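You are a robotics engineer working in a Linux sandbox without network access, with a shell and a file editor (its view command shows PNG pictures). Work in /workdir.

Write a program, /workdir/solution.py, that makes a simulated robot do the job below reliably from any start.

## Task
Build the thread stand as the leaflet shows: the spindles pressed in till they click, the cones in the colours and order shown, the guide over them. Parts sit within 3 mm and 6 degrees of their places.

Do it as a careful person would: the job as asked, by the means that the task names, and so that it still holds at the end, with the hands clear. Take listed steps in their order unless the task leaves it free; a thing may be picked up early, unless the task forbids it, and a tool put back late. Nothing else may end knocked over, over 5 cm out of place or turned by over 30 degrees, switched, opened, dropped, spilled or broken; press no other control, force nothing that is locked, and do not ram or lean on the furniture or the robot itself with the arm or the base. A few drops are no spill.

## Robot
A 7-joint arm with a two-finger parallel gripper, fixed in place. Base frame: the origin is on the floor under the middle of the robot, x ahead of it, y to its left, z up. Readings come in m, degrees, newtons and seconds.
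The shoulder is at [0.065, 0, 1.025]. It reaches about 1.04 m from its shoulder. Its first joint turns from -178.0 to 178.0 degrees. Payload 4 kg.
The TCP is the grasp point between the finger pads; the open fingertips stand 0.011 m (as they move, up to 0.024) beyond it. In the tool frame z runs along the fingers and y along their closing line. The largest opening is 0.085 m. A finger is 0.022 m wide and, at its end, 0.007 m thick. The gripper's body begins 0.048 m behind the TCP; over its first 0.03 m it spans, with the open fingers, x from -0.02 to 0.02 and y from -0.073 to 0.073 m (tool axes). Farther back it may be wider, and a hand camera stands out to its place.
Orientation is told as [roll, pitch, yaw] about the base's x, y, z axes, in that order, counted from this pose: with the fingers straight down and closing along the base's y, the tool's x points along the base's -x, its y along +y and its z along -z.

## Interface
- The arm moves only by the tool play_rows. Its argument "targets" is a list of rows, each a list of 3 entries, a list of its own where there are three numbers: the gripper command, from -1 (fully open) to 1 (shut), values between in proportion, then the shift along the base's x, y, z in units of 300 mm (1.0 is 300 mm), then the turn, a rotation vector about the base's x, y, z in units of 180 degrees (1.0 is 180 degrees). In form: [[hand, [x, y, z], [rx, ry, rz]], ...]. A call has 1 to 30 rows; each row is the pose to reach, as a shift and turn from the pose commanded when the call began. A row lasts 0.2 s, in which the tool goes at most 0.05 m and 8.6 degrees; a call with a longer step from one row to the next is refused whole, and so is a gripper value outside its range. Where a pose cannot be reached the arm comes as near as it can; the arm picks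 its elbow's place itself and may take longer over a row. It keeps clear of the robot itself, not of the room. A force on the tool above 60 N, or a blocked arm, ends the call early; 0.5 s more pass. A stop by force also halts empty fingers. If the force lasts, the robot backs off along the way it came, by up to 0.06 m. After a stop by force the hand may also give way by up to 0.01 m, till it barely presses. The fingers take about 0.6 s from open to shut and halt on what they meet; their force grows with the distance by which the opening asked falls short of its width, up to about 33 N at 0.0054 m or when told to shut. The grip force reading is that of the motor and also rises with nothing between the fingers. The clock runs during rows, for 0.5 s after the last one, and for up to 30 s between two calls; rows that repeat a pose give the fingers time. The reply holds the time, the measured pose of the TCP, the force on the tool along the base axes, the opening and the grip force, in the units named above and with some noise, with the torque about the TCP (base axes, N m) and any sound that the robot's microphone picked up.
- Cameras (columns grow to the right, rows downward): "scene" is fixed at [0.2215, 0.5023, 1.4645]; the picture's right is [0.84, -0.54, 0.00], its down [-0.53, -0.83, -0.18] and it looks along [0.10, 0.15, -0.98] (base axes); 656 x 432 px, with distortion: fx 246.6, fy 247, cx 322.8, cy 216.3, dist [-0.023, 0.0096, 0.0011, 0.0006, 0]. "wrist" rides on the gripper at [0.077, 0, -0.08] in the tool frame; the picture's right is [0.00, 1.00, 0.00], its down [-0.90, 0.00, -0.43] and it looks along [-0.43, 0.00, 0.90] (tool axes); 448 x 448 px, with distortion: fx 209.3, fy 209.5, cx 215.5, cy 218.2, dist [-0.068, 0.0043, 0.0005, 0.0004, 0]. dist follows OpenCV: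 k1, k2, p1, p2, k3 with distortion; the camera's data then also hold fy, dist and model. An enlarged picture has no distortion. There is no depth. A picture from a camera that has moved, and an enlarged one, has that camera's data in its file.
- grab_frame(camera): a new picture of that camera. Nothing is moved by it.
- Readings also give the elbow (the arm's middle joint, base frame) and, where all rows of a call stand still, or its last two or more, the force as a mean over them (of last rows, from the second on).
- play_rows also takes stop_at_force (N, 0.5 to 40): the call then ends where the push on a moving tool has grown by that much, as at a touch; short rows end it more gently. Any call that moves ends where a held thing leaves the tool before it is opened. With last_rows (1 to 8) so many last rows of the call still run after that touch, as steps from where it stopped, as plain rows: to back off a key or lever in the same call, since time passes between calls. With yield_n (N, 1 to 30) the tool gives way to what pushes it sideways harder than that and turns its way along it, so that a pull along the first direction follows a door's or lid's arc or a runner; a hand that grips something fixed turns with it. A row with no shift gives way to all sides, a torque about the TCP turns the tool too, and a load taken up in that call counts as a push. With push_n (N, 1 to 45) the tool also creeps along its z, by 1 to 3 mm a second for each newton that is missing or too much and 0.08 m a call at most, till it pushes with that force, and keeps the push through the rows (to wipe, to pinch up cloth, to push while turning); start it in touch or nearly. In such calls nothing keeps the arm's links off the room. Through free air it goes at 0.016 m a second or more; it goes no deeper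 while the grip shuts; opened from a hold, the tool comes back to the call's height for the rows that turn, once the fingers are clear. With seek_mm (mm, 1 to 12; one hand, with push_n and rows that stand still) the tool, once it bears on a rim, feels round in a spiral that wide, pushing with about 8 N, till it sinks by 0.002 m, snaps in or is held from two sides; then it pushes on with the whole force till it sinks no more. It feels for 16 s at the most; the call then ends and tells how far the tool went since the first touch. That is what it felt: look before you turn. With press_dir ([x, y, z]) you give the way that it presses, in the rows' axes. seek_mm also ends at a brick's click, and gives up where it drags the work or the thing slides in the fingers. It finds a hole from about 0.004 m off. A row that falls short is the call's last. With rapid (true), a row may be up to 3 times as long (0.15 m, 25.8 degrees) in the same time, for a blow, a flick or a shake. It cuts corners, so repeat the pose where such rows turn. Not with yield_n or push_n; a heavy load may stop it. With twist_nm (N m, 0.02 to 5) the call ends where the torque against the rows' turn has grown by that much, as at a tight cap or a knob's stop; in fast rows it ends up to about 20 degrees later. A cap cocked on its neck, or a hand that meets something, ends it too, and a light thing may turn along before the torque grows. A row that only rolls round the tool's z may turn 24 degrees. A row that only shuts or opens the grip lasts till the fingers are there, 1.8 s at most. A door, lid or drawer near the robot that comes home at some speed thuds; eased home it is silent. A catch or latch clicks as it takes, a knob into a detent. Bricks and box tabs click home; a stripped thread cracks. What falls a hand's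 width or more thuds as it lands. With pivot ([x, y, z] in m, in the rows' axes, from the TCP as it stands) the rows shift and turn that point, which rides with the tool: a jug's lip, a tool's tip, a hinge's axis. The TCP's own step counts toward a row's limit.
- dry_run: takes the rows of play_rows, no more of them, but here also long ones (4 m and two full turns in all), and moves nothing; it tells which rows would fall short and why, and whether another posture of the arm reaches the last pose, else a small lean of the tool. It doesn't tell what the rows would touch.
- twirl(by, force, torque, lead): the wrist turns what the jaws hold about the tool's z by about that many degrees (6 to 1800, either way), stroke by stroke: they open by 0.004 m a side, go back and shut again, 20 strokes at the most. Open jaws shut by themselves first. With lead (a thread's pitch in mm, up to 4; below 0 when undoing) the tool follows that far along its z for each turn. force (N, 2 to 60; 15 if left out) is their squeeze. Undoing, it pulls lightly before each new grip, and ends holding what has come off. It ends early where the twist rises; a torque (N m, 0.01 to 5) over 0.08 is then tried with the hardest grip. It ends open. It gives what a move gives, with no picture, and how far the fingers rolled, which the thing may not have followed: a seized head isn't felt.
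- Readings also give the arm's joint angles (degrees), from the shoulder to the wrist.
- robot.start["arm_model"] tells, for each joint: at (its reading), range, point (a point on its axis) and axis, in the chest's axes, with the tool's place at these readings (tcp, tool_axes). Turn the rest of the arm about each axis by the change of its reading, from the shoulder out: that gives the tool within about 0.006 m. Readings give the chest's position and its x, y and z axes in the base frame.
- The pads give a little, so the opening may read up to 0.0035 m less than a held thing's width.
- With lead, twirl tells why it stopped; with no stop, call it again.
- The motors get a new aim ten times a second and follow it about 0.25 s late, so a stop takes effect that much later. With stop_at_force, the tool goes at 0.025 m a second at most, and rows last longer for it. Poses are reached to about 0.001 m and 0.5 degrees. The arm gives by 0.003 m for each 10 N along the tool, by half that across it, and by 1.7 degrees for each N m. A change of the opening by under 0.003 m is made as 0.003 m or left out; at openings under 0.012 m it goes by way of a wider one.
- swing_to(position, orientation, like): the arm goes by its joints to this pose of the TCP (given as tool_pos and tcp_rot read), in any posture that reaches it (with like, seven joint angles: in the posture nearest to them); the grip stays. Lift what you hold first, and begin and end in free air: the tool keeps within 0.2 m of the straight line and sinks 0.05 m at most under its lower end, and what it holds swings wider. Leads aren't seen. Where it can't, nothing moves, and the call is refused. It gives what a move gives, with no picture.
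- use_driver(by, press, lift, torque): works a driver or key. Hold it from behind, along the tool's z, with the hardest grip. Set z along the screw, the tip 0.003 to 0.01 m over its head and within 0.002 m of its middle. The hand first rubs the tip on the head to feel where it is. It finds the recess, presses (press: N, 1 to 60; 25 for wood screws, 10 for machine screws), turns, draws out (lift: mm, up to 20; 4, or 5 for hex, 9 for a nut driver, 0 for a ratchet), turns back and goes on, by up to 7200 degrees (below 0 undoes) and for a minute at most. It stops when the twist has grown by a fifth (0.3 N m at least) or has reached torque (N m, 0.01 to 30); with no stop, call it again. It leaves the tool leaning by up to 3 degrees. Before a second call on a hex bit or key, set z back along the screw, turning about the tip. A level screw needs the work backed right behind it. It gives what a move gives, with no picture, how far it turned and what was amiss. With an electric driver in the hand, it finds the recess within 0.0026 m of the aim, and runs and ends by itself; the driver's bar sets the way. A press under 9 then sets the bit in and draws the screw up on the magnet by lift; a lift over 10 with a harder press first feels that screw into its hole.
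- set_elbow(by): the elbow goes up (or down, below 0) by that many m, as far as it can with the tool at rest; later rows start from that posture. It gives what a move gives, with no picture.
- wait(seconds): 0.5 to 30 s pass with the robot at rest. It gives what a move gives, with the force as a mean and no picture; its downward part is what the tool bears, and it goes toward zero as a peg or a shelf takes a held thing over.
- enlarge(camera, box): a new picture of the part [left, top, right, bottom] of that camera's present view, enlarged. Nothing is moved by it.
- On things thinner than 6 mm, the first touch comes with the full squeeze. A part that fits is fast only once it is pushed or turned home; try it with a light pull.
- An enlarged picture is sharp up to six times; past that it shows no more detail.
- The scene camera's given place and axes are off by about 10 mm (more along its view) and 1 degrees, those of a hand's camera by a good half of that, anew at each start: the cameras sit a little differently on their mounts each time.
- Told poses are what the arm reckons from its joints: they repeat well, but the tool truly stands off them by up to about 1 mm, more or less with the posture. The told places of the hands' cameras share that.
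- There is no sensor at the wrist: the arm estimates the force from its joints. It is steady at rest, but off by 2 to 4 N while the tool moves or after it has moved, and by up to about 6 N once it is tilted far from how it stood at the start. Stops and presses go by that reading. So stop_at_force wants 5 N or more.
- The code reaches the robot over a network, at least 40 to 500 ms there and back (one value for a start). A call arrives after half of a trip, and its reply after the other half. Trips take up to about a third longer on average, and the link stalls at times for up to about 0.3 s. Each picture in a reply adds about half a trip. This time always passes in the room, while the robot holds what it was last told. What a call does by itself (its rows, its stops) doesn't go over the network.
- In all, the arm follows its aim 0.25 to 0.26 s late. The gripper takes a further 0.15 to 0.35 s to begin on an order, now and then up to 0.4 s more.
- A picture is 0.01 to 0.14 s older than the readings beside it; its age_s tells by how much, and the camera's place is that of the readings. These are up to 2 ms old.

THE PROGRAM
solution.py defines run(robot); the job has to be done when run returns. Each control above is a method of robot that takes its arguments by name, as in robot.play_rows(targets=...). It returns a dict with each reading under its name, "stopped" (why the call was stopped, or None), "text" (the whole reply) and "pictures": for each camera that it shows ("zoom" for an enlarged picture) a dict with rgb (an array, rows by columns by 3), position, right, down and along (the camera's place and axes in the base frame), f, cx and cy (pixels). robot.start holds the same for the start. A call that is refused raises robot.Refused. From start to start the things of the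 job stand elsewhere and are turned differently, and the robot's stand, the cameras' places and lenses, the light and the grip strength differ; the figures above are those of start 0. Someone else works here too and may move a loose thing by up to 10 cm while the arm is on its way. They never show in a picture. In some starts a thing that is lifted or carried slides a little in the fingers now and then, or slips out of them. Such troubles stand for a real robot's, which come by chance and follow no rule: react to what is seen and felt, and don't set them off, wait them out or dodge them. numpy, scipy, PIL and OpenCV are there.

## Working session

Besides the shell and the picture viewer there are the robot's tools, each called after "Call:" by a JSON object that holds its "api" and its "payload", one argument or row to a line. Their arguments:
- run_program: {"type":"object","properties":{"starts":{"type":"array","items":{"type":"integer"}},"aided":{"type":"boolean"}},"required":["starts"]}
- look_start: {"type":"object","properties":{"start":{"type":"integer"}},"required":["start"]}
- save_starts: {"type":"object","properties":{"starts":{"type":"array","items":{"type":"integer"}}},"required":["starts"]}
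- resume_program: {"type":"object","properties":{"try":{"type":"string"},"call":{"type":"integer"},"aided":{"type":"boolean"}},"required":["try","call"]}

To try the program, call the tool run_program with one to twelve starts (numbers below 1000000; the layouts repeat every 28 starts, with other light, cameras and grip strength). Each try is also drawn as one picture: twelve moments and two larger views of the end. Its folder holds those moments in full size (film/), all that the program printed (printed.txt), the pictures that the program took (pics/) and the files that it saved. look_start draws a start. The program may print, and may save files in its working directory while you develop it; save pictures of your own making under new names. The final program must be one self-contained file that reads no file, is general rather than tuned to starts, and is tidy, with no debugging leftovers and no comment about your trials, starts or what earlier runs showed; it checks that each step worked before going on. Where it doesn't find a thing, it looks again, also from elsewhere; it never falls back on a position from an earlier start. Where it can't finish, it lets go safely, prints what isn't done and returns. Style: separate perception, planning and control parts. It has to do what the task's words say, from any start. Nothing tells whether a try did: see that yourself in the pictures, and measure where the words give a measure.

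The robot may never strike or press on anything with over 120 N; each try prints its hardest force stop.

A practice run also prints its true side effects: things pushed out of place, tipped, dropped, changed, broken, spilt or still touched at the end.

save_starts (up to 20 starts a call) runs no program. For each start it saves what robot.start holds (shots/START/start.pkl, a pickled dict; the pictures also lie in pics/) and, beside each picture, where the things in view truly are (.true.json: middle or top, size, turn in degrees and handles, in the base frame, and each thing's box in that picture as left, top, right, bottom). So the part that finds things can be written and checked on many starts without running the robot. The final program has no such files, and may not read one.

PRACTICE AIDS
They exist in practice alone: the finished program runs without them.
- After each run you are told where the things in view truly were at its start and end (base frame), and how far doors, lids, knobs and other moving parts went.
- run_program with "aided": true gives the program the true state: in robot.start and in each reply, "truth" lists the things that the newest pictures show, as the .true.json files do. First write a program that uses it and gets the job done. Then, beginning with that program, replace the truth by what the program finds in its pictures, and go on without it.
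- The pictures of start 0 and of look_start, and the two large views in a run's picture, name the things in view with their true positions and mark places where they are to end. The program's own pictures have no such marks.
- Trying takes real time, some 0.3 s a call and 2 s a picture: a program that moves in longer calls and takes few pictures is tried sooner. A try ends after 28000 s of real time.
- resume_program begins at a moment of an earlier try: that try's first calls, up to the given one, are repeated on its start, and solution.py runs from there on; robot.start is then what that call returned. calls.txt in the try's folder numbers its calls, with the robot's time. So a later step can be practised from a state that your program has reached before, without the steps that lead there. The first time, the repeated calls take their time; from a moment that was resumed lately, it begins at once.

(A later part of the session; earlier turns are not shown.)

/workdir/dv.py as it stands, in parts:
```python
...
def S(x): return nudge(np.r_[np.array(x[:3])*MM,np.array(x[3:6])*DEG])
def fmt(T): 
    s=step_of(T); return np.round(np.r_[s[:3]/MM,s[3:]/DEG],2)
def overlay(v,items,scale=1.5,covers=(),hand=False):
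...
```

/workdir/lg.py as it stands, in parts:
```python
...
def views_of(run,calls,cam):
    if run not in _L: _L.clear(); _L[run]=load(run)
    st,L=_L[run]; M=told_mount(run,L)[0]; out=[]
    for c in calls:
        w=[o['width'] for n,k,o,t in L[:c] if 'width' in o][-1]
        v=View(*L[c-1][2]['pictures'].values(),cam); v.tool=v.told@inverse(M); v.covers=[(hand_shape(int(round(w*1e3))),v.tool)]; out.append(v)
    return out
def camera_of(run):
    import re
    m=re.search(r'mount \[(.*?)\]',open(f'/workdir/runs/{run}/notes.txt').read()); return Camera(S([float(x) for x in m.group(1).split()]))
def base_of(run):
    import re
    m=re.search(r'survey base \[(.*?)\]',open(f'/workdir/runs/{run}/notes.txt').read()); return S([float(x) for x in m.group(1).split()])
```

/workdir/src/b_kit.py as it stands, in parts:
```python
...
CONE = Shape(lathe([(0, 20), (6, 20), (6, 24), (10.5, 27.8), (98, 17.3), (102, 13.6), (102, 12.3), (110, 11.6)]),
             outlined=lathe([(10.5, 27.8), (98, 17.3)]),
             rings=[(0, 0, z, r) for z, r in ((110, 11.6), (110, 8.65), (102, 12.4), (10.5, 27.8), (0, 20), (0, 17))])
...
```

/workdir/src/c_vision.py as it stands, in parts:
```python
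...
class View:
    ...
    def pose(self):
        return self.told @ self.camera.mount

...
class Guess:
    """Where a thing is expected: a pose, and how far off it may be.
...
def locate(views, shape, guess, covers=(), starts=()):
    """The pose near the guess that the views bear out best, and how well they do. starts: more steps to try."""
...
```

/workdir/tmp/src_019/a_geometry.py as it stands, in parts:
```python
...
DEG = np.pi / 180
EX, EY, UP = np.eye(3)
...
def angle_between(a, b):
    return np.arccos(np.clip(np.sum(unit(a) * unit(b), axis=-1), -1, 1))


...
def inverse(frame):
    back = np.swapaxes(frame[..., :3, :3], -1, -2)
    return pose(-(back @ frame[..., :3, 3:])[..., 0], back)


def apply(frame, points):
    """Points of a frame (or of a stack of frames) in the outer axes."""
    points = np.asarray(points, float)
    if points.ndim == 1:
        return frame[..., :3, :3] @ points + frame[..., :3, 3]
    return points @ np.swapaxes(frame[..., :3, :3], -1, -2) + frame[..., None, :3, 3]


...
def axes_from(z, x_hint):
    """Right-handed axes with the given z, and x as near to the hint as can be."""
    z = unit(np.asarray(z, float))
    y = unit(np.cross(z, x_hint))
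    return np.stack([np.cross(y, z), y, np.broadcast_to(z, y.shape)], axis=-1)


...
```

```bash
cd /workdir && cat lg.py nt.sh harness.py tmp/z1.py tmp/ed.py; ls runs | tail -12
```

```text
from dv import *
from g_job import *
def load(run):
    f=open(f'/workdir/runs/{run}/log.pkl','rb'); st=pickle.load(f); L=[]
    if isinstance(st,tuple): return st
    try:
        while True: L.append(pickle.load(f))
    except Exception: return st,L
def tool_of(o): return pose(o['tool_pos'],Rotation.from_euler('xyz',o['tcp_rot'],degrees=True).as_matrix()@READ_AXES)
if __name__=='__main__':
    st,L=load(sys.argv[1]); a,b=int(sys.argv[2]),int(sys.argv[3]); aim=tool_of(st)
    for i,(n,kw,o,t) in enumerate(L,1):
        if n=='play_rows':
            h,d,r=kw['targets'][-1]; aim=pose(aim[:3,3]+np.array(d)*.3,turn(np.array(r)*np.pi)@aim[:3,:3])
        if a<=i<=b:
            if 'tool_pos' in o:
                T=tool_of(o)
                print(i,n[:5],'t%.1f'%o['time_s'],'r%.0f'%t,len(kw.get('targets',[])),(np.array(kw['targets'][-1][1])*300).round(1) if n=='play_rows' else '',{k:v for k,v in kw.items() if k not in('targets','position','orientation','like')} or '','p',(T[:3,3]/MM).round(1),'e',((T-aim)[:3,3]/MM).round(1),(turn_between(aim,T)/DEG).round(1),'F',np.round(o['wrist_force'],0),'w%.1f'%(o['width']*1e3),o.get('heard') or '',(o['stopped'] or '')[:int(sys.argv[4]) if len(sys.argv)>4 else 18])
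            else: print(i,n,'r%.0f'%t)
        if 'tool_pos' in o and (o['stopped'] or n=='swing_to'): aim=tool_of(o)
def state(run,call):
    d=pickle.load(open(f'/workdir/tmp/state_{run}_{call}.pkl','rb'))
    w=World(d['board'],d['base'],d['leaflet'],[Part(BYNAME[k],c,T) for k,c,T in d['parts']]); w.seats=stand_seats(d['order'])
    for s,i in zip(w.seats,d['seated']): s.part=None if i is None else w.parts[i]
    return d,w,Planner(Kinematics(d['start']),w)
_T={}
def told_mount(run,L):
    if run not in _T:
        P=[]
        for n,k,o,t in L:
            if 'tool_pos' in o: last=tool_of(o)
            if n in('grab_frame','enlarge') and k['camera']=='wrist' and P is not None and 'last' in dir():
                p=list(o['pictures'].values())[0]; u,_,v=np.linalg.svd(np.column_stack([p['right'],p['down'],p['along']])); P.append((last,pose(p['position'],u@v)))
        _T[run]=reconcile(*np.swapaxes(P,0,1))
    return _T[run]
_L={}
def views_of(run,calls,cam):
    if run not in _L: _L.clear(); _L[run]=load(run)
    st,L=_L[run]; M=told_mount(run,L)[0]; out=[]
    for c in calls:
        w=[o['width'] for n,k,o,t in L[:c] if 'width' in o][-1]
        v=View(*L[c-1][2]['pictures'].values(),cam); v.tool=v.told@inverse(M); v.covers=[(hand_shape(int(round(w*1e3))),v.tool)]; out.append(v)
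    return out
def camera_of(run):
    import re
    m=re.search(r'mount \[(.*?)\]',open(f'/workdir/runs/{run}/notes.txt').read()); return Camera(S([float(x) for x in m.group(1).split()]))
def base_of(run):
    import re
    m=re.search(r'survey base \[(.*?)\]',open(f'/workdir/runs/{run}/notes.txt').read()); return S([float(x) for x in m.group(1).split()])
#!/bin/bash
# nt.sh RUN from to [width]: notes between call numbers
awk -v a=$2 -v b=$3 '$1>=a && $1<=b' runs/$1/notes.txt | cut -c1-${4:-170}
import pickle as _pk, time as _tm, traceback as _tb
NOTES=[]; _R=[None]
def _note(text):
    r=_R[0]; NOTES.append('%4d %s'%(len(r.log) if r else -1,text))
def _f(T):
    s=step_of(T); return '[%s]'%' '.join('%.1f'%x for x in np.r_[s[:3]/MM,s[3:]/DEG])
_SH={id(k.shape):k.name for k in (SPINDLES,HOLDERS,CONES,MASTS,GUIDES)}; _SH.update({id(BASE):'base',id(LEAFLET):'leaflet'})
_locate=locate
def locate(views,shape,guess,covers=(),starts=()):
    import sys
    frame,borne=_locate(views,shape,guess,covers,starts); who=sys._getframe(1).f_code.co_name
    if who not in('accept','find_base','calibrate','<listcomp>') and not (who=='vanished' and borne>.5):
        _note('  %s %s %.2f d%s'%(who,_SH.get(id(shape)),borne,_f(inverse(guess.about)@frame@inverse(guess.frame)@guess.about)))
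    return frame,borne
def _wrap(cls,name,show):
    old=getattr(cls,name)
    def new(self,*a,**k):
        try: out=old(self,*a,**k)
        except Setback as e: _note('%s SETBACK %s'%(name,e)); raise
        _note('%s %s'%(name,show(self,out,*a,**k))); return out
    setattr(cls,name,new)
_b=lambda job,T:_f(inverse(job.world.base)@T)
_wrap(Job,'plan',lambda s,w,*a:'%s %s c%.1f o%d take%s leave%s %s'%(w.part.colour,w.part.kind.name,w.cost,w.opening,_b(s,w.take),_b(s,w.leave),'' if w.seat in s.world.seats else 'PARK'))
_parts=lambda s,*a:' '.join('%s%s%s'%(p.colour[:3],p.kind.name[0],_b(s,p.pose)) for p in s.world.loose())+' missing %s'%[(k.name,c) for k,c in s.world.missing()]
_wrap(Job,'survey',lambda s,o:'base %s mount %s order %s '%(_f(s.world.base),_f(s.eyes.camera.mount),[x.colour for x in s.world.seats[8:12]])+_parts(s))
_wrap(Job,'search',_parts); _wrap(Job,'repose',lambda s,o:np.degrees(s.arm.joints).round())
_wrap(Job,'take',lambda s,o,w:'width %.1f'%s.arm.width); _wrap(Job,'deliver',lambda s,o:'done'); _wrap(Job,'inspect',lambda s,o:'ok')
_st=lambda s,T:'off %s F %s %s'%(_f(pose((s.arm.pose-T)[:3,3],s.arm.pose[:3,:3]@T[:3,:3].T)),s.arm.force.round(1),'CLICK' if s.arm.clicked else '')
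_wrap(Hand,'lower',lambda s,o,T,*a:_st(s,T)+' '+str(s.arm.stopped)[:20]); _wrap(Hand,'insert',lambda s,o,T,*a,**k:_st(s,T)); _wrap(Hand,'press',lambda s,o,T:str(o))
_sr=sits_right
def sits_right(world,seat,frame,slack):
    ok=_sr(world,seat,frame,slack); _note('  sits %s %s %s'%(seat.name,_f(inverse(world.place_of(seat))@frame),ok)); return ok
_wrap(Job,'measure_load',lambda s,o,v:'%.1f w%.1f'%(o/MM,s.arm.width))
class Logged:
    def __init__(s,robot):
        s._r=robot; s.start=robot.start; s.Refused=robot.Refused; s.log=[]; s.t0=_tm.time(); s.f=open('log.pkl','wb'); _pk.dump(dict(s.start),s.f)
    def __getattr__(s,name):
        def call(**kw):
            o=getattr(s._r,name)(**kw); _pk.dump((name,kw,o,_tm.time()-s.t0),s.f); s.log.append(o.get('time_s',0))
            if len(s.log)%10==0: s.save()
            if o.get('heard'): _note('  heard %s F %s'%(o['heard'],o.get('wrist_force')))
            if o.get('stopped') and ('stop_at_force' not in kw or 'the force on' not in o['stopped']): _note('  stopped %s'%o['stopped'])
            return o
        return call
    def save(s):
        s.f.flush(); open('notes.txt','w').write('\n'.join(NOTES)+'\n')
_run=run
def run(robot):
    r=_R[0]=Logged(robot); NOTES.clear()
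    try: _run(r)
    except Exception: print(_tb.format_exc())
    finally:
        r.save(); print('calls',len(r.log),'real %.0f'%(_tm.time()-r.t0),'cpu %.0f'%_tm.process_time(),'MB',__import__('resource').getrusage(0).ru_maxrss//1024)
from lg import *
run=sys.argv[1]; st,L=load(run); base=base_of(run); name=sys.argv[4]
for i in range(1,int(sys.argv[3])):
    n,k,o,t=L[i-1]
    if 'tool_pos' in o: T=tool_of(o); w=o['width']
    if i>=int(sys.argv[2]) and n=='grab_frame' and o.get('truth'):
        tr=o['truth']; tr=tr['things'] if isinstance(tr,dict) else tr
        sp=[t for t in tr if name in t['name']]
        if not sp: print(i,'not seen'); continue
        s=min(sp,key=lambda t:np.linalg.norm(np.array(t['centre'])-T[:3,3]))
        print(i,'tool',(apply(inverse(base),T[:3,3])/MM).round(1),'lean %.0f w%.1f'%(angle_between(T[:3,2],-UP)/DEG,w*1e3),'in base',(apply(inverse(base),s['centre'])/MM).round(1),'in pads',(apply(inverse(between_pads(T)),s['centre'])/MM).round(1),'tilt',s['tilt'],'yaw',s['yaw'])
def sub(path, old, new, count=1):
    s=open(path).read()
    assert s.count(old)>=1, (path, old)
    assert count!=1 or s.count(old)==1, (path, old, s.count(old))
    open(path,'w').write(s.replace(old,new))
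def between(path,a,b,new):
    s=open(path).read(); i=s.index(a); j=s.index(b,i); open(path,'w').write(s[:i]+new+s[j:])
A,B,C,D,E,F,G=['/workdir/src/%s.py'%n for n in ('a_geometry','b_kit','c_vision','d_search','e_planning','f_control','g_job')]
020_start5
020_start7
020_start8
020_start9
021_start116
021_start122
021_start123
021_start124
021_start125
021_start126
021_start127
021_start134
```

```bash
cd /workdir && ./nt.sh 021_start116 200 240 260; ./py tmp/z1.py 021_start116 208 232 yellow
```

```text
 204   locate_in_hand cone 0.88 d[-0.1 -0.0 0.1 -0.1 0.2 0.0]
 204 measure_load 0.4 w40.7
 204   locate_mouth spindle 0.79 d[0.3 0.0 0.1 -0.1 -0.0 -0.0]
 206 lower off [-0.8 0.0 -0.2 0.2 -0.2 0.2] F [ 1.9 -1.9  1.9]  stopped in row 12: t
 206 insert off [-0.8 0.0 -0.2 0.2 -0.2 0.2] F [ 1.9 -1.9  1.9] 
 209   locate_seated cone 0.97 d[-0.5 -0.5 0.0 -0.0 0.1 0.0]
 209   locate_seated cone 0.97 d[-0.4 -0.5 -0.0 -0.0 0.1 0.0]
 209   sits red cone [-0.4 -0.5 -0.0 -0.0 0.1 0.0] True
 209 deliver done
 211 repose [ 37.  29. -44.  64.  20.  94. -14.]
 211 plan yellow cone c0.1 o20 take[-308.9 -196.3 86.5 -74.5 -145.6 -19.9] leave[38.3 -17.9 112.3 -81.1 -140.4 -14.3] 
 214   relocate cone 0.89 d[0.1 -0.9 0.8 -1.8 1.4 -0.4]
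 218   locate_gripped cone 0.64 d[0.7 1.7 0.0 -2.1 -0.8 -8.7]
 219 take width 39.6
 222   locate_in_hand cone 0.68 d[-0.2 -0.0 -3.7 -0.3 4.2 0.1]
 222 measure_load 8.4 w39.2
 222   track_base base 0.86 d[0.3 0.0 -0.5 -0.0 0.0 -0.0]
 227   locate_in_hand cone 0.66 d[-0.0 0.2 -4.3 0.2 0.3 -0.0]
 227 measure_load 4.5 w39.2
 227   locate_mouth spindle 0.79 d[-0.0 -0.3 0.3 0.1 0.1 -0.0]
 229 lower off [-0.7 0.2 -9.0 -0.2 -0.3 0.0] F [ 1.6 -2.4  0.8]  stopped in row 12: t
 229 insert off [-0.7 0.2 -9.0 -0.2 -0.3 0.0] F [ 1.6 -2.4  0.8] 
 232   locate_seated cone 0.96 d[-2.4 -0.9 0.1 0.0 0.1 0.0]
 232   locate_seated cone 0.96 d[-2.4 -1.0 -0.0 -0.0 0.0 0.0]
 232   sits yellow cone [-2.4 -1.0 -0.0 -0.0 0.0 0.0] False
 232 deliver SETBACK the yellow cone doesn't sit right
 232 plan white cone c0.1 o20 take[-331.4 -117.8 90.4 -45.9 -154.0 -8.1] leave[-108.6 -16.7 112.7 -41.6 -155.1 -7.4] 
 235   relocate cone 0.92 d[0.3 0.2 -0.4 0.3 0.0 -0.0]
 239   locate_gripped cone 0.88 d[0.5 -0.3 -0.1 0.2 0.2 1.0]
 240 take width 40.7
208 tool [-23.6 -38.9 177. ] lean 20 w54.0 in base [-312.2 -192.5   54.2] in pads [ -14.3 -326.6 -122.8] tilt 0 yaw -23.0
213 tool [-299.4 -220.4  152.5] lean 21 w60.8 in base [-312.2 -192.5   54.2] in pads [-30.2   5.5 -98.3] tilt 0 yaw -23.0
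217 tool [-308.1 -196.    88.5] lean 19 w39.6 in base [-310.  -190.4   55.2] in pads [ -5.8   1.7 -33.3] tilt 1 yaw -23.0
221 tool [ 37.  -18.9 251.8] lean 21 w39.2 in base [ 33.2 -12.1 217.2] in pads [ -7.7   1.2 -34.6] tilt 2 yaw -21.0
227 tool [ 54.5 -55.8 223.3] lean 17 w39.2 in base [ 52.2 -51.  188.2] in pads [ -5.2   1.2 -35.1] tilt 2 yaw -21.0
231 tool [ 46.2 -36.6 178.7] lean 17 w53.6 in base [ 35.3 -15.6  76.2] in pads [ -23.1    4.6 -102.5] tilt 0 yaw -21.0
```

```bash
cd /workdir && grep -m1 survey runs/021_start116/notes.txt | tr ']' '\n' | grep -i "yel\|blu\|red\|whi\|gre"; echo; grep -m1 survey runs/021_start127/notes.txt | tr ']' '\n' | grep -i "yel\|blu\|red\|whi\|gre"; ./nt.sh 021_start127 230 272 200
```

```text
 order ['white', 'red', 'yellow', 'blue'
 whim[-119.4 -92.2 15.5 69.7 69.7 69.0
 redc[-209.9 26.7 -1.0 0.0 0.0 35.8
 yelc[-304.2 -189.3 -2.4 4.7 -2.5 -55.0
 grec[-295.2 -18.3 -1.3 0.0 0.0 39.6
 bluc[-172.9 -163.5 -1.1 0.0 0.0 37.1
 whic[-334.0 -116.3 0.7 0.0 0.0 41.8

 order ['white', 'red', 'yellow', 'blue'
 whim[-119.5 -92.8 15.5 69.6 69.5 69.0
 redc[-277.1 54.8 -0.3 0.0 0.0 50.4
 yelc[-200.1 -168.0 0.3 4.2 -3.9 -85.6
 grec[-294.5 -18.6 0.5 0.0 0.0 42.4
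 bluc[-210.0 -68.0 0.7 0.0 0.0 44.8
 whic[-304.1 -99.4 0.7 0.0 0.0 42.0
 230   locate_in_hand cone 0.89 d[0.1 0.0 -0.2 0.0 0.1 -0.0]
 230 measure_load 0.0 w40.8
 230   locate_mouth spindle 0.81 d[-0.0 0.3 -0.1 -0.1 -0.1 0.0]
 232 lower off [-0.1 0.2 0.3 -0.1 0.0 -0.1] F [ 0.3 -1.7  2. ]  stopped in row 12: t
 232 insert off [-0.1 0.2 0.3 -0.1 0.0 -0.1] F [ 0.3 -1.7  2. ] 
 235   locate_seated cone 0.93 d[-0.3 -0.2 0.6 0.2 0.1 -0.0]
 235   locate_seated cone 0.92 d[-0.3 -0.5 0.1 0.1 0.1 0.0]
 235   sits blue cone [-0.3 -0.5 0.1 0.1 0.1 0.0] True
 235 deliver done
 235 plan yellow cone c0.1 o20 take[-205.2 -170.0 90.4 -56.5 -155.5 -13.2] leave[40.2 -17.0 112.0 -41.5 -155.0 -7.3] 
 238   relocate cone 0.79 d[-0.4 -0.5 -0.9 -0.7 0.2 -0.1]
 242   locate_gripped cone 0.73 d[0.7 1.8 0.1 -1.9 1.0 -8.5]
 243 take width 39.6
 246   locate_in_hand cone 0.73 d[-0.1 0.2 0.8 -0.1 -0.8 0.0]
 246 measure_load 1.5 w39.6
 246   track_base base 0.84 d[-0.7 0.1 -0.9 -0.0 -0.0 0.1]
 251   locate_in_hand cone 0.74 d[-0.2 0.2 0.9 0.1 -0.9 0.0]
 251 measure_load 0.4 w39.6
 251   locate_mouth spindle 0.71 d[0.7 -0.0 1.0 0.0 0.1 0.0]
 253 lower off [-1.5 0.6 36.3 -0.1 -0.4 -0.2] F [ 2.2 -0.2  2.4]  stopped in row 10: t
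 255 insert SETBACK the yellow cone didn't go home
 255 deliver SETBACK the yellow cone didn't go home
 259   locate_in_hand cone 0.64 d[-0.0 -0.2 -7.7 -0.6 1.1 0.0]
 259 measure_load 9.9 w39.6
 259   track_base base 0.76 d[1.1 0.3 1.1 -0.0 0.0 0.1]
 264   locate_in_hand cone 0.63 d[0.0 0.1 3.4 -1.3 1.3 0.0]
 264 measure_load 5.1 w39.6
 264   locate_mouth spindle 0.75 d[-0.4 0.0 -0.3 -0.0 -0.1 0.0]
 266 lower off [-0.3 -0.3 -5.9 0.0 -0.1 0.0] F [2.7 1.  1.7]  stopped in row 12: t
 266 insert off [-0.3 -0.3 -5.9 0.0 -0.1 0.0] F [2.7 1.  1.7] 
 269   locate_seated cone 0.97 d[-0.1 -1.8 0.2 0.1 0.2 -0.0]
 269   locate_seated cone 0.97 d[0.2 -2.0 0.0 0.0 0.0 -0.0]
 269   sits yellow cone [0.2 -2.0 0.0 0.0 0.0 -0.0] False
 269 deliver SETBACK the yellow cone doesn't sit right
 269 plan yellow cone c0.2 o20 take[35.7 -20.4 112.8 -145.5 -84.0 -25.5] leave[35.5 -18.4 112.8 -145.6 -84.0 -25.6] 
```

```bash
cd /workdir && cat src/c_vision.py
```

```text
from b_kit import *  # LINK

# ======================================================================================================
# Perception
# ======================================================================================================


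@dataclass
class Camera:
    """A camera: the correction (in its own frame) of the pose that is told for it, and the logs of white paper in it."""
    mount: np.ndarray = field(default_factory=lambda: np.eye(4))
    white: np.ndarray = None


class View:
    """One picture and what it takes to relate its pixels to the room."""

    def __init__(self, picture, camera):
        left, _, right = np.linalg.svd(np.column_stack([picture["right"], picture["down"], picture["along"]]))
        self.told = pose(picture["position"], left @ right)
        self.camera = camera
        self.tool, self.covers = None, []    # for the hand's camera: the tool's pose, and what moves with it
        self.earlier = None                  # an earlier view from the same place
        self.focal = np.array([picture["f"], picture.get("fy", picture["f"])], float)
        self.centre = np.array([picture["cx"], picture["cy"]], float) - 0.5
        self.distortion = np.array(picture.get("dist", np.zeros(5)), float)
        self.rgb = np.asarray(picture["rgb"], np.float32)
        self.size = np.array(self.rgb.shape[1::-1])
        self.tone = cv2.GaussianBlur(255 * (self.rgb / 255) ** 0.75, (0, 0), 0.7)
        self.edge_maps = {}

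    @property
    def pose(self):
        return self.told @ self.camera.mount

    @property
    def eye(self):
        return self.pose[:3, 3]

    def carried(self, tool, hand=None):
        """This view as if the tool that bears the camera had stood at another pose."""
        other = copy.copy(self)
        other.told, other.tool = tool @ inverse(self.tool) @ self.told, tool
        other.covers = [(hand or self.covers[0][0], tool)]
        return other

    def project(self, points):
        """Pixels of points; those beside or behind the camera fall far outside the picture."""
        local = (points - self.eye) @ self.pose[:3, :3]
        x, y = np.moveaxis(np.clip(local[..., :2] / np.maximum(local[..., 2:], 1e-6), -1.9, 1.9), -1, 0)
        k1, k2, p1, p2, k3 = self.distortion
        r2 = x * x + y * y
        gain = 1 + np.minimum(r2, 3) * (k1 + np.minimum(r2, 3) * (k2 + r2 * k3))
        bent = [x * gain + 2 * p1 * x * y + p2 * (r2 + 2 * x * x), y * gain + p1 * (r2 + 2 * y * y) + 2 * p2 * x * y]
        return np.stack(bent, axis=-1) * self.focal + self.centre

    def on_level(self, pixels, height):
        """The points at a height that show at these pixels."""
        matrix = np.array([[self.focal[0], 0, self.centre[0]], [0, self.focal[1], self.centre[1]], [0, 0, 1]])
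        flat = cv2.undistortPoints(np.asarray(pixels, float).reshape(-1, 1, 2), matrix, self.distortion)[:, 0]
        rays = np.c_[flat, np.ones(len(flat))] @ self.pose[:3, :3].T
        return self.eye + rays * (height - self.eye[2]) / np.minimum(rays[:, 2:], -1e-3)

    def frames(self, pixels, border=2):
        return ((pixels >= border) & (pixels <= self.size - 1 - border)).all(-1)

    def pixel_size(self, point):
        return np.linalg.norm(point - self.eye) / self.focal[0]

    def shows(self, points, covers=()):
        """Which points lie in the picture, clear of the hand and of the given (shape, pose) pairs."""
        shown = self.frames(self.project(points))
        for shape, frame in [*self.covers, *covers]:
            rays, to_middle = points - self.eye, apply(frame, shape.middle) - self.eye
            nearest = np.clip(rays @ to_middle / (rays ** 2).sum(-1), 0, 1)[..., None] * rays
            doubtful = shown & (np.linalg.norm(nearest - to_middle, axis=-1) < shape.radius)
            if doubtful.any():
                back = inverse(frame)
                shown[doubtful] = ~shape.hides(apply(back, self.eye), apply(back, points[doubtful]), 0.4 * MM)
        return shown

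    def sample(self, image, pixels):
        """Values of an image-sized array at pixels, which may be stacked in any way."""
        x, y = np.moveaxis(np.clip(np.rint(pixels), 0, self.size - 1).astype(int), -1, 0)
        return image[y, x]

    @cached_property
    def grain(self):
        """Per pixel, the way across the edge there as a complex number of twice its angle, near 0 in flat places."""
        slope = cv2.Sobel(self.tone, cv2.CV_32F, 1, 0) / 8 + 1j * cv2.Sobel(self.tone, cv2.CV_32F, 0, 1) / 8
        doubled, power = (slope ** 2).sum(-1), (np.abs(slope) ** 2).sum(-1)
        real, imaginary, power = (cv2.GaussianBlur(a, (0, 0), 0.8) for a in (doubled.real, doubled.imag, power))
        return (real + 1j * imaginary) / (power + 12)

    @cached_property
    def logs(self):
        return np.log(cv2.GaussianBlur(self.rgb, (0, 0), 0.8) + 6)

    @cached_property
    def relief(self):
        """Per pixel, how much it stands out from its surroundings."""
        return np.abs(self.logs - np.log(cv2.medianBlur(np.uint8(self.rgb), 15) + np.float32(6))).max(-1)

    def novel(self, height):
        """Which pixels show a narrow thing, near a height, that the earlier view doesn't show."""
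        if self.earlier is None:
            return np.zeros(self.relief.shape, bool)
        pixels = np.stack(np.meshgrid(*map(np.arange, self.size)), axis=-1)
        there = self.earlier.project(self.on_level(pixels, height)).reshape(pixels.shape)
        return self.relief - self.earlier.sample(cv2.dilate(self.earlier.relief, np.ones((3, 3))), there) > 0.07

    @cached_property
    def edge_fits(self):
        """For each of twelve ways across and each pixel, how clearly an edge lies there, from 0 to 255."""
        fits = ((self.grain * np.exp(-1j * k * np.pi / 6)).real for k in range(12))
        return [np.uint8(255 * np.clip(fit, 0, 1) ** 3) for fit in fits]

    def edge_near(self, pixels, across, slack):
        """How clearly an edge with the given way across it passes within `slack` pixels, from 0 to 1."""
        slack = int(min(slack, 16))
        if slack not in self.edge_maps:
            disc = cv2.getStructuringElement(cv2.MORPH_ELLIPSE, (2 * slack + 1, 2 * slack + 1))
            self.edge_maps[slack] = np.stack([cv2.dilate(fit, disc) for fit in self.edge_fits])
        x, y = np.moveaxis(np.clip(np.rint(pixels), 0, self.size - 1).astype(int), -1, 0)
        way = np.rint(np.arctan2(across[..., 1], across[..., 0]) * 12 / np.pi).astype(int) % 12
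        return self.edge_maps[slack][way, y, x] * self.frames(pixels) / 255


class Outline:
    """The edge points of a shape at a pose that a view shows, with their pixels and the ways across them."""

    def __init__(self, view, shape, frame, covers=()):
        eye = apply(inverse(frame), view.eye)
        local, ways = shape.edges(eye)
        facing = ~shape.hides(eye, local.reshape(-1, 3), -0.4 * MM).reshape(local.shape[:2])
        shown = facing.copy()
        shown[facing] = view.shows(apply(frame, local[facing]), covers)
        gaps = np.linalg.norm(np.diff(view.project(apply(frame, local)), axis=1), axis=-1).mean(1)
        stride = np.ceil(np.maximum(shown.sum(1) / 18, 2 / (gaps + 1e-6))).astype(int)[:, None]
        kept = shown & (np.cumsum(shown, axis=1) % stride == stride // 2)
        self.view, self.share, self.local = view, shown.sum() / max(facing.sum(), 1), local[kept]
        points = apply(frame, self.local)
        self.pixels = view.project(points)
        self.along = unit(view.project(points + ways[kept] @ frame[:3, :3].T * 1e-4) - self.pixels)
        self.across = self.along[:, ::-1] * (1, -1)
        self.pixel_size = view.pixel_size(apply(frame, shape.middle))
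        self.offsets = self.strengths = None

    def seek(self, reach):
        """Notes for each point the strongest edges of the picture that run its way within reach (m)."""
        span = int(np.clip(reach / self.pixel_size, 2, 40))
        steps = np.arange(-span - 1, span + 1.1, 0.5)
        strip = (self.pixels[:, None, None] + self.across[:, None, None] * steps[:, None, None]
                 + self.along[:, None, None] * np.array([-1.2, 0, 1.2])[:, None]).astype(np.float32)
        strip = strip.reshape(len(strip), -1, 2)
        tones = cv2.remap(self.view.tone, strip, None, cv2.INTER_LINEAR, borderMode=cv2.BORDER_REPLICATE)
        tones = tones.reshape(len(strip), len(steps), 3, 3)
        rise = np.linalg.norm((tones[:, 2:] - tones[:, :-2]).mean(2), axis=-1)
        drift = np.linalg.norm(tones[:, 1:-1, 2] - tones[:, 1:-1, 0], axis=-1) / 2.4
        before, here, after = rise[:, :-2], rise[:, 1:-1], rise[:, 2:]
        peaks = np.where((here >= before) & (here > after) & (here > 2.5 + 1.5 * drift[:, 1:-1]), here, 0)
        places = steps[2:-2] + 0.25 * np.clip((before - after) / np.minimum(before - 2 * here + after, -1e-6), -2, 2)
        best = np.argsort(-peaks, axis=1)[:, :4]
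        self.offsets, self.strengths = np.take_along_axis(places, best, 1), np.take_along_axis(peaks, best, 1)

    def misfit(self, frame, tolerance):
        """Per point: its place, its distance from the likeliest edge (pixels), that distance's gradient, a weight."""
        points = apply(frame, self.local)
        moved = self.view.project(points[None] + np.vstack([np.zeros(3), np.eye(3) * 1e-5])[:, None])
        across = ((moved - self.pixels) * self.across).sum(-1)
        errors = across[0][:, None] - self.offsets
        scale = max(tolerance / self.pixel_size, 0.45)
        weights = np.sqrt(self.strengths / (self.strengths + 25)) / (1 + (errors / scale) ** 2) ** 2
        pick = np.arange(len(points)), weights.argmax(1)
        noise = np.hypot(0.5 * scale, 0.15 * MM / self.pixel_size)
        return points, errors[pick], (across[1:] - across[0]).T / 1e-5, weights[pick] / (2 * noise) ** 2

    def support(self):
        """Per point, how well the picture bears it out, from -1 (an edge runs across it) to 1."""
        way = self.across[:, 0] + 1j * self.across[:, 1]
        return (self.view.sample(self.view.grain, self.pixels) * np.conj(way) ** 2).real


def outlines(views, shape, frame, covers=(), reach=None):
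    found = [Outline(view, shape, frame, covers) for view in views]
    found = [outline for outline in found if len(outline.local) >= 5]
    if reach:
        for outline in found:
            outline.seek(reach)
    return found


def support(views, shape, frame, covers=()):
    """How well the views bear out a shape at a pose (0 if they don't show it), and the most of it that one shows."""
    seen = outlines(views, shape, frame, covers)
    if not seen:
        return 0.0, 0.0
    return np.concatenate([outline.support() for outline in seen]).mean(), max(outline.share for outline in seen)


class Guess:
    """Where a thing is expected: a pose, and how far off it may be.

    spread: three shifts (mm) and three turns (degrees) in the frame `about`; a point stands for level axes there.
    """

    def __init__(self, frame, spread, about):
        self.frame = frame
        self.spread = np.array(spread, float) * np.repeat([MM, DEG], 3)
        self.about = about if np.ndim(about) == 2 else pose(about)

    def at(self, steps):
        return self.about @ nudge(steps) @ inverse(self.about) @ self.frame

    def play(self, shape):
        """About how far the shape's points may be from where they are expected."""
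        arm = np.linalg.norm(apply(self.frame, shape.middle) - self.about[:3, 3]) + 0.6 * shape.radius
        return np.hypot(self.spread[:3].max(), arm * self.spread[3:].max())


def scan(views, shape, guess, covers, count=4):
    """A few distinct steps from the guess at which the shape's edges lie near edges of the views."""
    seen = outlines(views, shape, guess.frame, covers)
    random = np.random.default_rng(0)
    steps = random.normal(size=(1500, 6))
    play = guess.play(shape)
    for slack in 0.4 / 2 ** np.arange(max(3, np.log2(play / (3 * MM)))):
        frames, scores = guess.at(steps * guess.spread), -0.002 * (steps ** 2).sum(1)
        for outline in seen:
            some = slice(None, None, len(outline.local) * len(seen) // 120 + 1)
            pixels = outline.view.project(apply(frames, outline.local[some]))
            near = outline.view.edge_near(pixels, outline.across[some], slack * play / outline.pixel_size)
            scores += near.mean(1) / len(seen)
        best = distinct(steps[np.argsort(-scores)[:300]], 2 * slack, 24, guess, shape, play)
        steps = np.vstack([best, np.repeat(best, 30, axis=0) + random.normal(size=(30 * len(best), 6)) * slack])
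    return best[:count] * guess.spread


def distinct(steps, share, count, guess, shape, play):
    """The first steps, in units of the guess's spread, that put the shape at places apart from each other."""
    ends = apply(guess.at(steps * guess.spread), [shape.low, shape.high])
    kept, left = [], np.ones(len(steps), bool)
    while left.any() and len(kept) < count:
        kept.append(left.argmax())
        left &= np.linalg.norm(ends - ends[kept[-1]], axis=-1).max(1) > share * play
    return steps[kept]


def refine(views, shape, guess, covers, step, reach):
    """The step from the guess, near the given one, at which the shape's edges best match the views."""
    stiffness, axes = np.diag(1 / guess.spread ** 2), guess.about[:3, :3]
    while reach > 0.4 * MM:
        seen = outlines(views, shape, guess.at(step), covers, reach)
        for tolerance in reach * np.array([0.6, 0.4, 0.3, 0.2]):
            matrix, pull, frame = stiffness.copy(), stiffness @ step, guess.at(step)
            for outline in seen:
                points, errors, gradients, weights = outline.misfit(frame, tolerance)
                rows = np.c_[gradients @ axes, np.cross(points - apply(guess.about, step[:3]), gradients) @ axes]
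                matrix += rows.T @ (rows * weights[:, None])
                pull += rows.T @ (errors * weights)
            step = step - np.linalg.solve(matrix, pull)
        reach /= 2.2
    return step


def locate(views, shape, guess, covers=(), starts=()):
    """The pose near the guess that the views bear out best, and how well they do. starts: more steps to try."""
    reach = np.clip(0.4 * guess.play(shape), 1.2 * MM, 4 * MM)
    found = []
    for step in [np.zeros(6), *starts, *scan(views, shape, guess, covers)]:
        step = refine(views, shape, guess, covers, step, reach)
        borne = support(views, shape, guess.at(step), covers)[0]
        found.append((borne - 0.004 * ((step / guess.spread) ** 2).sum(), borne, guess.at(step)))
    _, borne, frame = max(found, key=lambda entry: entry[0])
    return frame, borne


def calibrate(views, base, covers=()):
    """Corrects the mount of the views' camera together with the base's pose, which is returned."""
    camera = views[0].camera
    stiffness = np.diag(1 / np.r_[[8 * MM] * 3, [1 * DEG] * 3, [50 * MM] * 3, 0.05 * DEG, 0.05 * DEG, 5 * DEG] ** 2)
    apart = [locate([view], BASE, Guess(base, (8, 8, 8, 0.7, 0.7, 1), base), covers)[0] for view in views]
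    for tolerances in ((30, 15, 8, 4, 2, 1), (1.5, 1, 0.6, 0.4), (0.6, 0.4, 0.3, 0.2)):
        seen = [outline for view, frame in zip(views, apart) for outline in outlines([view], BASE, frame, covers, 2 * MM)]
        for tolerance in tolerances:
            matrix = stiffness.copy()
            pull = stiffness @ np.r_[step_of(camera.mount), np.zeros(3), np.cross(UP, base[:3, 2])]
            for outline in seen:
                points, errors, gradients, weights = outline.misfit(base, tolerance * MM)
                eye, axes = outline.view.eye, outline.view.pose[:3, :3]
                rows = np.c_[-gradients @ axes, -np.cross(points - eye, gradients) @ axes,
                             gradients, np.cross(points - base[:3, 3], gradients)]
                matrix += rows.T @ (rows * weights[:, None])
                pull += rows.T @ (errors * weights)
            step = -np.linalg.solve(matrix, pull)
            camera.mount = camera.mount @ nudge(step[:6])
            base = pose(base[:3, 3] + step[6:9], turn(step[9:]) @ base[:3, :3])
        apart = [base] * len(views)
    return base


def reconcile(tools, cameras):
    """From tool poses as read and camera poses as told with them: the camera's pose in the tool's frame, and the
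    steady shift and turn (base axes) that the readings lack."""
    mount = inverse(tools[0]) @ cameras[0]
    expected = tools @ mount
    gaps = np.stack([(cameras - expected)[:, :3, 3], turn_between(expected, cameras)], axis=-1).reshape(-1, 2)
    rows = np.concatenate([tools[:, :3, :3], np.broadcast_to(np.eye(3), tools[:, :3, :3].shape)], axis=2).reshape(-1, 6)
    own, offset = np.linalg.solve(rows.T @ rows + 0.02 * np.eye(6), rows.T @ gaps).reshape(2, 3, 2).swapaxes(1, 2)
    return pose(mount[:3, 3] + own[0], turn(own[1]) @ mount[:3, :3]), offset
```

```bash
cd /workdir && cat dv.py | head -70; cat tmp/z6.py; cat tmp/t15.py
```

```text
import sys,pickle,cv2,time,json,numpy as np
from d_search import *
from mont import mont
np.set_printoptions(suppress=True,linewidth=170,precision=2)
def mkview(p,cam,tool,hand):
    v=View(p,cam); v.tool=tool; v.covers=[(hand,tool)]; return v
def S(x): return nudge(np.r_[np.array(x[:3])*MM,np.array(x[3:6])*DEG])
def fmt(T): 
    s=step_of(T); return np.round(np.r_[s[:3]/MM,s[3:]/DEG],2)
def overlay(v,items,scale=1.5,covers=(),hand=False):
    im=cv2.resize((255*(v.rgb[...,::-1]/255.)**0.7).astype(np.uint8),None,fx=scale,fy=scale,interpolation=cv2.INTER_CUBIC)
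    px=lambda u:tuple(int(x) for x in np.round(((u+.5)*scale-.5)*16))
    for sh,T in items:
        o=Outline(v,sh,T,[c for c in covers if c[1] is not T])
        if len(o.local):
            for u,s in zip(o.pixels,o.support()): cv2.circle(im,px(u),18,(0,255,0) if s>0.4 else (0,0,255),-1,cv2.LINE_AA,4)
    if hand:
        for sh,T in v.covers:
            for p in sh.pieces:
                if isinstance(p,Box):
                    for a,b in p.lines(None):
                        P=apply(T,a+(b-a)*np.linspace(0,1,8)[:,None])
                        if apply(inverse(v.pose),P)[:,2].min()>0.005: cv2.polylines(im,[np.array([px(u) for u in v.project(P)],np.int32)],False,(255,255,0),1,cv2.LINE_AA,4)
    return im
def oldviews(run,idx,cam):
    L=pickle.load(open(f'runs/{run}/log.pkl','rb'))
    return [mkview(L[i]['pic'],cam,pose(L[i]['p'],L[i]['R']),hand_shape(round(L[i]['width']*1e3))) for i in idx]
KINDS={'spindle':SPINDLES,'cone holder':HOLDERS,'mast':MASTS,'thread guide':GUIDES}
def kind_of(t):
    return CONES if 'thread cone' in t['name'] else KINDS.get(t['name'])
def true_pose(t,lean=None):
    """upright or lying (approximate)"""
    k=kind_of(t); R=turn(UP*t['yaw']*DEG)
    if t['tilt']>=45: R=R@turn(EX*-t['tilt']*DEG)
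    return pose(np.array(t['centre'])-R@k.shape.middle,R)
STARTS=list(range(29))+[34,37,55,56,62]
def truths(s):
    th={}
    for c in ('scene','wrist'):
        for t in json.load(open(f'shots/{s}/pics/000_{c}.true.json'))['things']: th[(t['name'],tuple(t['centre']))]=t
    return list(th.values())
def true_base(th):
    for t in th:
        R=turn(UP*t['yaw']*DEG)
        if 'stand base' in t['name']: return pose([*t['centre'][:2],.75],R)
    for t in th:
        R=turn(UP*t['yaw']*DEG)
        if 'board' in t['name']: return pose([*t['centre'][:2],.75],R)@pose([0,.078,0])
    sp=[t for t in th if t['name']=='spindle']; R=turn(UP*sp[0]['yaw']*DEG)
    return pose([*np.mean([t['centre'] for t in sp],0)[:2],.75],R)@pose([-.2495,-.027,0])
def survey(path):
    """start, camera, raw views, zoom views, truths"""
    st,L=pickle.load(open(path,'rb')); cam=Camera()
    A=np.diag([-1.,1,-1]); tool=pose(st['tool_pos'],Rotation.from_euler('xyz',st['tcp_rot'],degrees=True).as_matrix()@A)
    first=mkview(st['pictures']['wrist'],cam,tool,hand_shape(85)); raws=[];zooms=[]; th={}; w=85
    for t in st.get('truth',[]): th[(t['name'],tuple(np.round(t['centre'],2)))]=t
    for n,kw,o,_ in L:
        if 'width' in o: w=round(o['width']*1e3)
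        if n in('grab_frame','enlarge') and kw['camera']=='wrist':
            v=View(*o['pictures'].values(),cam); v.tool=v.told@inverse(first.told)@first.tool; v.covers=[(hand_shape(w),v.tool)]
            (raws if n=='grab_frame' else zooms).append(v)
            for t in o.get('truth',[]): th[(t['name'],tuple(np.round(t['centre'],2)))]=t
    return st,cam,first,raws,zooms,list(th.values())
import glob
SURVEYS=[f for f in sorted(glob.glob('/workdir/runs/01[23]_*/log.pkl')) if not f.endswith(('t5/log.pkl','t7/log.pkl'))]
def true_parts(th,views,base):
    """Parts from the truth, polished on the pictures"""
    parts=[]
    for t in th:
        k=kind_of(t)
from lg import *
OLD=Shape(CONE.pieces,outlined=CONE.outlined,rings=[r for r in CONE.rings[:,0]/MM if abs(r[2]-102)>.1])
rows=[]
for run,c in (('021_start116',218),('021_start127',242)):
    cam=camera_of(run); vs=views_of(run,[c-1,c],cam); st,L=load(run); tool=vs[-1].tool
    t=[t for t in L[c-2][2]['truth'] if 'yellow' in t['name']][0]; f0=true_pose(t); ims=[]
    fr0,b=locate(views_of(run,[c-5,c-4],cam),CONE,Guess(f0,(2,2,1,.1,.1,.1),f0)); print('before',b,fmt(inverse(f0)@fr0))
    for sh in (CONE,OLD):
        pads=between_pads(tool)
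        fr,b=locate(vs,sh,Guess(fr0,(1.5,.7,.3,1,2,5),pads)); print(run,b,fmt(inverse(pads)@fr@inverse(fr0)@pads),support(vs,sh,fr0))
        ims.append(overlay(vs[1],[(sh,fr)],1.3))
    ims.append(overlay(vs[1],[(CONE,fr0)],1.3)); rows.append(np.hstack(ims))
cv2.imwrite('tmp/z2.png',np.vstack(rows))
from dv import *
for f in SURVEYS[int(sys.argv[1]):int(sys.argv[2])]:
    st,w0,first,raws,zooms=scene_of(f); t0=time.time()
    lf=find_leaflet(raws,w0.base); first.camera.white=paper_white(raws,lf)
    print(f[14:-8],end='')
    w=World(w0.base,w0.base,lf); s=Search(raws,w); tt=[]
    s.find_missing(); tt=[time.time()-t0]
    txt=[]
    for p in w.parts:
        q=min([q for q in w0.parts if q.kind is p.kind and q.colour==p.colour],key=lambda q:np.linalg.norm(q.middle-p.middle))
        ang=angle_between(p.pose[:3,2],q.pose[:3,2])/DEG
        if p.kind.reversible: ang=min(ang,180-ang)
        e=np.linalg.norm(q.middle-p.middle)/MM
        if e>3 or ang>4: txt.append('%s%s %.2f/%.2f %.0f,%.0f'%('!!' if e>4 or ang>5 else '',p.colour[:3]+p.kind.name[0],*support(raws,p.kind.shape,p.pose,w.bodies(p)),e,ang))
    print('   ',' | '.join(txt),'MISSING' if w.missing() else '',[(k.name,c) for k,c in w.missing()],'%.0fs'%sum(tt))
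```

```bash
cd /workdir && cat > tmp/z7.py <<'E'
from lg import *
rows=[]
for run,c,sv in (('021_start116',214,[-304.2,-189.3,-2.4,4.7,-2.5,-55.0]),('021_start127',238,[-200.1,-168.0,0.3,4.2,-3.9,-85.6])):
    cam=camera_of(run); vs=views_of(run,[c-1,c],cam); base=base_of(run); f=base@S(sv)
    fr,b=locate(vs,CONE,Guess(f,(2.5,2.5,2,2,2,3),apply(f,CONE.middle)))
    print(run,'free',b,'tilt',angle_between(fr[:3,2],UP)/DEG,fmt(inverse(base)@fr))
    m=apply(fr,CONE.middle); up=pose(m-CONE.middle,axes_from(UP,fr[:3,0]))
    f2,b2=locate(vs,CONE,Guess(up,(3,3,2,.1,.1,3),m)); print('  upright',b2,fmt(inverse(base)@f2))
    f3,b3=locate(vs,CONE,Guess(up,(2.5,2.5,2,2,2,3),m)); print('  free from upright',b3,angle_between(f3[:3,2],UP)/DEG,fmt(inverse(base)@f3))
    rows.append(np.hstack([overlay(vs[1],[(CONE,x)],1.3) for x in (fr,f2)]))
cv2.imwrite('tmp/z2.png',np.vstack(rows))
E
./py tmp/z7.py
```

```text
021_start116 free 0.9242247268552325 tilt 0.5449515536145868 [-311.3  -192.55   -0.73    0.57   -0.01  -55.01]
  upright 0.933246625310491 [-312.02 -193.35    0.19   -0.      0.04  -55.04]
  free from upright 0.9382631588531851 0.3321128789542995 [-312.16 -192.89   -0.1     0.19    0.29  -55.04]
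021_start127 free 0.8255163785651166 tilt 5.664010306699128 [-199.81 -170.66   -0.82    3.32   -5.27  -85.8 ]
  upright 0.8477940805937783 [-210.79 -168.42    0.3     0.01    0.04  -85.95]
  free from upright 0.8402742652818139 0.46047931298055456 [-210.73 -167.71   -0.34    0.32    0.39  -85.96]
```

```bash
cd /workdir && grep -n "SETBACK\|search\|sits\|plan" runs/021_start134/notes.txt | cut -c1-230 | sed -n 8,60p; tail -5 runs/021_start134/printed.txt
```

```text
69: 120 plan black cone holder c0.6 o20 take[360.7 -154.3 25.7 106.4 -99.7 19.5] leave[-111.0 -8.6 49.5 107.9 -107.9 33.0] 
82: 141   sits black cone holder [0.1 0.3 -0.7 -0.1 0.1 -0.0] True
84: 141 plan black cone holder c0.8 o20 take[191.1 -154.6 30.3 35.7 -142.2 10.9] leave[117.4 -15.0 49.5 0.0 -146.0 -0.0] 
97: 162   sits black cone holder [-0.1 0.2 -0.9 -0.1 0.1 -0.0] True
99: 162 plan black cone holder c1.0 o20 take[366.2 -39.6 25.5 106.5 -100.7 20.8] leave[-37.0 -8.6 49.5 107.9 -107.9 33.0] 
112: 183   sits black cone holder [0.2 0.1 -1.4 -0.1 0.0 -0.0] True
114: 183 plan black cone holder c1.7 o20 take[251.1 -36.5 31.3 78.7 -126.9 24.0] leave[37.0 -8.6 49.5 107.9 -107.9 33.0] 
119: 192 deliver SETBACK the part slipped out of the fingers
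121: 197 search whim[-119.3 -91.4 17.7 69.9 69.5 68.8] teag[-0.5 -141.1 5.9 0.0 0.0 0.0] redc[-289.6 90.4 -9.4 -0.0 0.0 -97.6] yelc[-230.2 -193.5 0.9 -0.0 0.0 -92.8] grec[-296.1 -17.0 -0.9 -0.0 0.0 -97.8] bluc[-210.4 -25.4 -0.5 -0
122: 197 plan black cone holder c4.6 o20 take[254.4 -36.0 33.2 63.8 -146.0 12.4] leave[40.7 -12.8 50.6 41.0 -153.1 8.0] 
135: 218   sits black cone holder [-0.6 0.2 -0.4 0.0 -0.1 -0.0] True
137: 218 plan blue cone c0.1 o20 take[-207.2 -22.7 89.4 69.8 -145.6 12.3] leave[113.4 -12.0 112.5 81.0 -140.3 14.3] 
151: 239   sits blue cone [0.4 0.8 0.0 0.1 0.0 -0.0] True
153: 239 plan red cone c0.1 o20 take[-289.0 93.7 80.3 108.0 -123.2 19.0] leave[-36.7 -10.8 113.4 116.4 -116.4 20.5] 
167: 260   sits red cone [-0.6 0.1 0.0 0.0 0.1 -0.0] True
169: 260 plan yellow cone c0.5 o20 take[-227.6 -189.9 90.5 74.7 -137.2 17.2] leave[41.9 -13.7 111.2 20.1 -152.8 4.6] 
183: 281   sits yellow cone [0.4 0.3 0.1 0.1 0.0 -0.0] True
185: 281 plan white cone c0.7 o20 take[-307.7 -191.3 91.1 71.8 -132.3 20.5] leave[-105.3 -13.7 111.1 19.3 -146.8 5.5] 
189: 289 take SETBACK the part slipped out of the fingers
192: 294 search whim[-117.9 -91.5 17.9 70.0 69.5 68.7] teag[0.8 -141.4 6.0 -0.0 0.1 -0.1] grec[-294.6 -16.9 -0.6 -0.1 0.0 -97.9] missing []
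196: 298 inspect SETBACK the white cone isn't in its seat
201: 312 search whim[-118.9 -92.4 17.7 69.9 69.6 68.8] teag[-0.1 -142.1 5.8 0.0 0.0 0.0] grec[-295.7 -18.1 -0.9 -0.0 0.0 -97.8] whic[-312.6 -192.3 2.2 -0.0 0.0 -92.1] missing []
202: 312 plan white cone c1.3 o20 take[-312.3 -185.8 90.5 103.2 -107.0 35.5] leave[-112.4 -8.9 110.5 120.3 -92.3 41.4] 
216: 333   sits white cone [0.9 0.2 0.0 0.0 -0.0 0.0] True
221: 337   sits white cone [0.3 0.0 0.3 -0.1 0.0 0.0] True
224: 337   sits red cone [-0.4 -0.4 -0.2 -0.1 0.0 0.0] True
227: 337   sits yellow cone [-0.4 0.1 0.5 -0.1 0.0 0.0] True
230: 337   sits blue cone [0.3 0.5 0.3 -0.1 0.1 0.0] True
232: 337 plan white mast c4.9 o25 take[41.3 -102.0 32.0 -175.1 0.4 41.5] leave[16.3 38.4 178.0 -0.0 -116.0 -0.0] 
245: 359   sits white mast [-2.0 -0.3 3.2 -0.0 2.1 0.2] True
247: 359 plan teal guide c2.4 o20 take[1.1 -137.0 34.5 116.3 -116.5 20.5] leave[6.6 42.4 270.6 116.7 -116.2 20.5] 
260: 381   sits teal guide [0.2 -4.9 -2.5 1.6 -0.2 -0.1] True
265: 385   sits white cone [-0.1 -0.5 0.1 -0.3 0.1 0.0] True
268: 385   sits red cone [-0.6 -0.9 -0.1 -0.1 0.1 0.0] True
271: 385   sits yellow cone [-0.6 -0.2 0.4 -0.2 0.1 0.0] True
274: 385   sits blue cone [0.1 0.2 0.1 -0.1 0.0 0.0] True
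276: 385 inspect SETBACK the white mast isn't in its seat
278: 389 search grec[-296.0 -18.1 -1.0 0.0 0.0 -97.7] missing []
282: 393   sits white cone [-0.2 -0.6 0.0 -0.3 0.1 0.0] True
285: 393   sits red cone [-0.5 -1.0 -0.1 -0.1 0.1 0.0] True
288: 393   sits yellow cone [-0.5 -0.2 0.4 -0.2 0.1 0.0] True
291: 393   sits blue cone [0.1 0.1 0.0 -0.1 0.1 0.0] True
293: 393 inspect SETBACK the white mast isn't in its seat
297: 415 search grec[-295.8 -18.5 -1.1 0.1 0.0 -97.7] missing []
301: 419   sits white cone [-0.1 -0.7 0.1 -0.3 0.0 0.0] True
304: 419   sits red cone [-0.5 -1.1 -0.1 -0.1 0.1 0.0] True
307: 419   sits yellow cone [-0.7 -0.4 0.5 -0.2 0.1 0.0] True
310: 419   sits blue cone [0.0 0.0 0.2 -0.1 0.1 0.0] True
312: 419 inspect SETBACK the white mast isn't in its seat
314: 423 search grec[-295.8 -18.5 -1.1 0.1 0.1 -97.7] missing []
318: 427   sits white cone [-0.2 -0.6 0.1 -0.3 0.1 0.0] True
321: 427   sits red cone [-0.6 -1.1 -0.1 -0.1 0.1 0.0] True
324: 427   sits yellow cone [-0.6 -0.3 0.3 -0.2 0.1 0.0] True
    mouth = raised(seat.carrier.part.pose @ seat.offset, seat.entry)
                   ^^^^^^^^^^^^^^^^^^^^^^
AttributeError: 'NoneType' object has no attribute 'pose'

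calls 461 real 2874 cpu 119 MB 373
```

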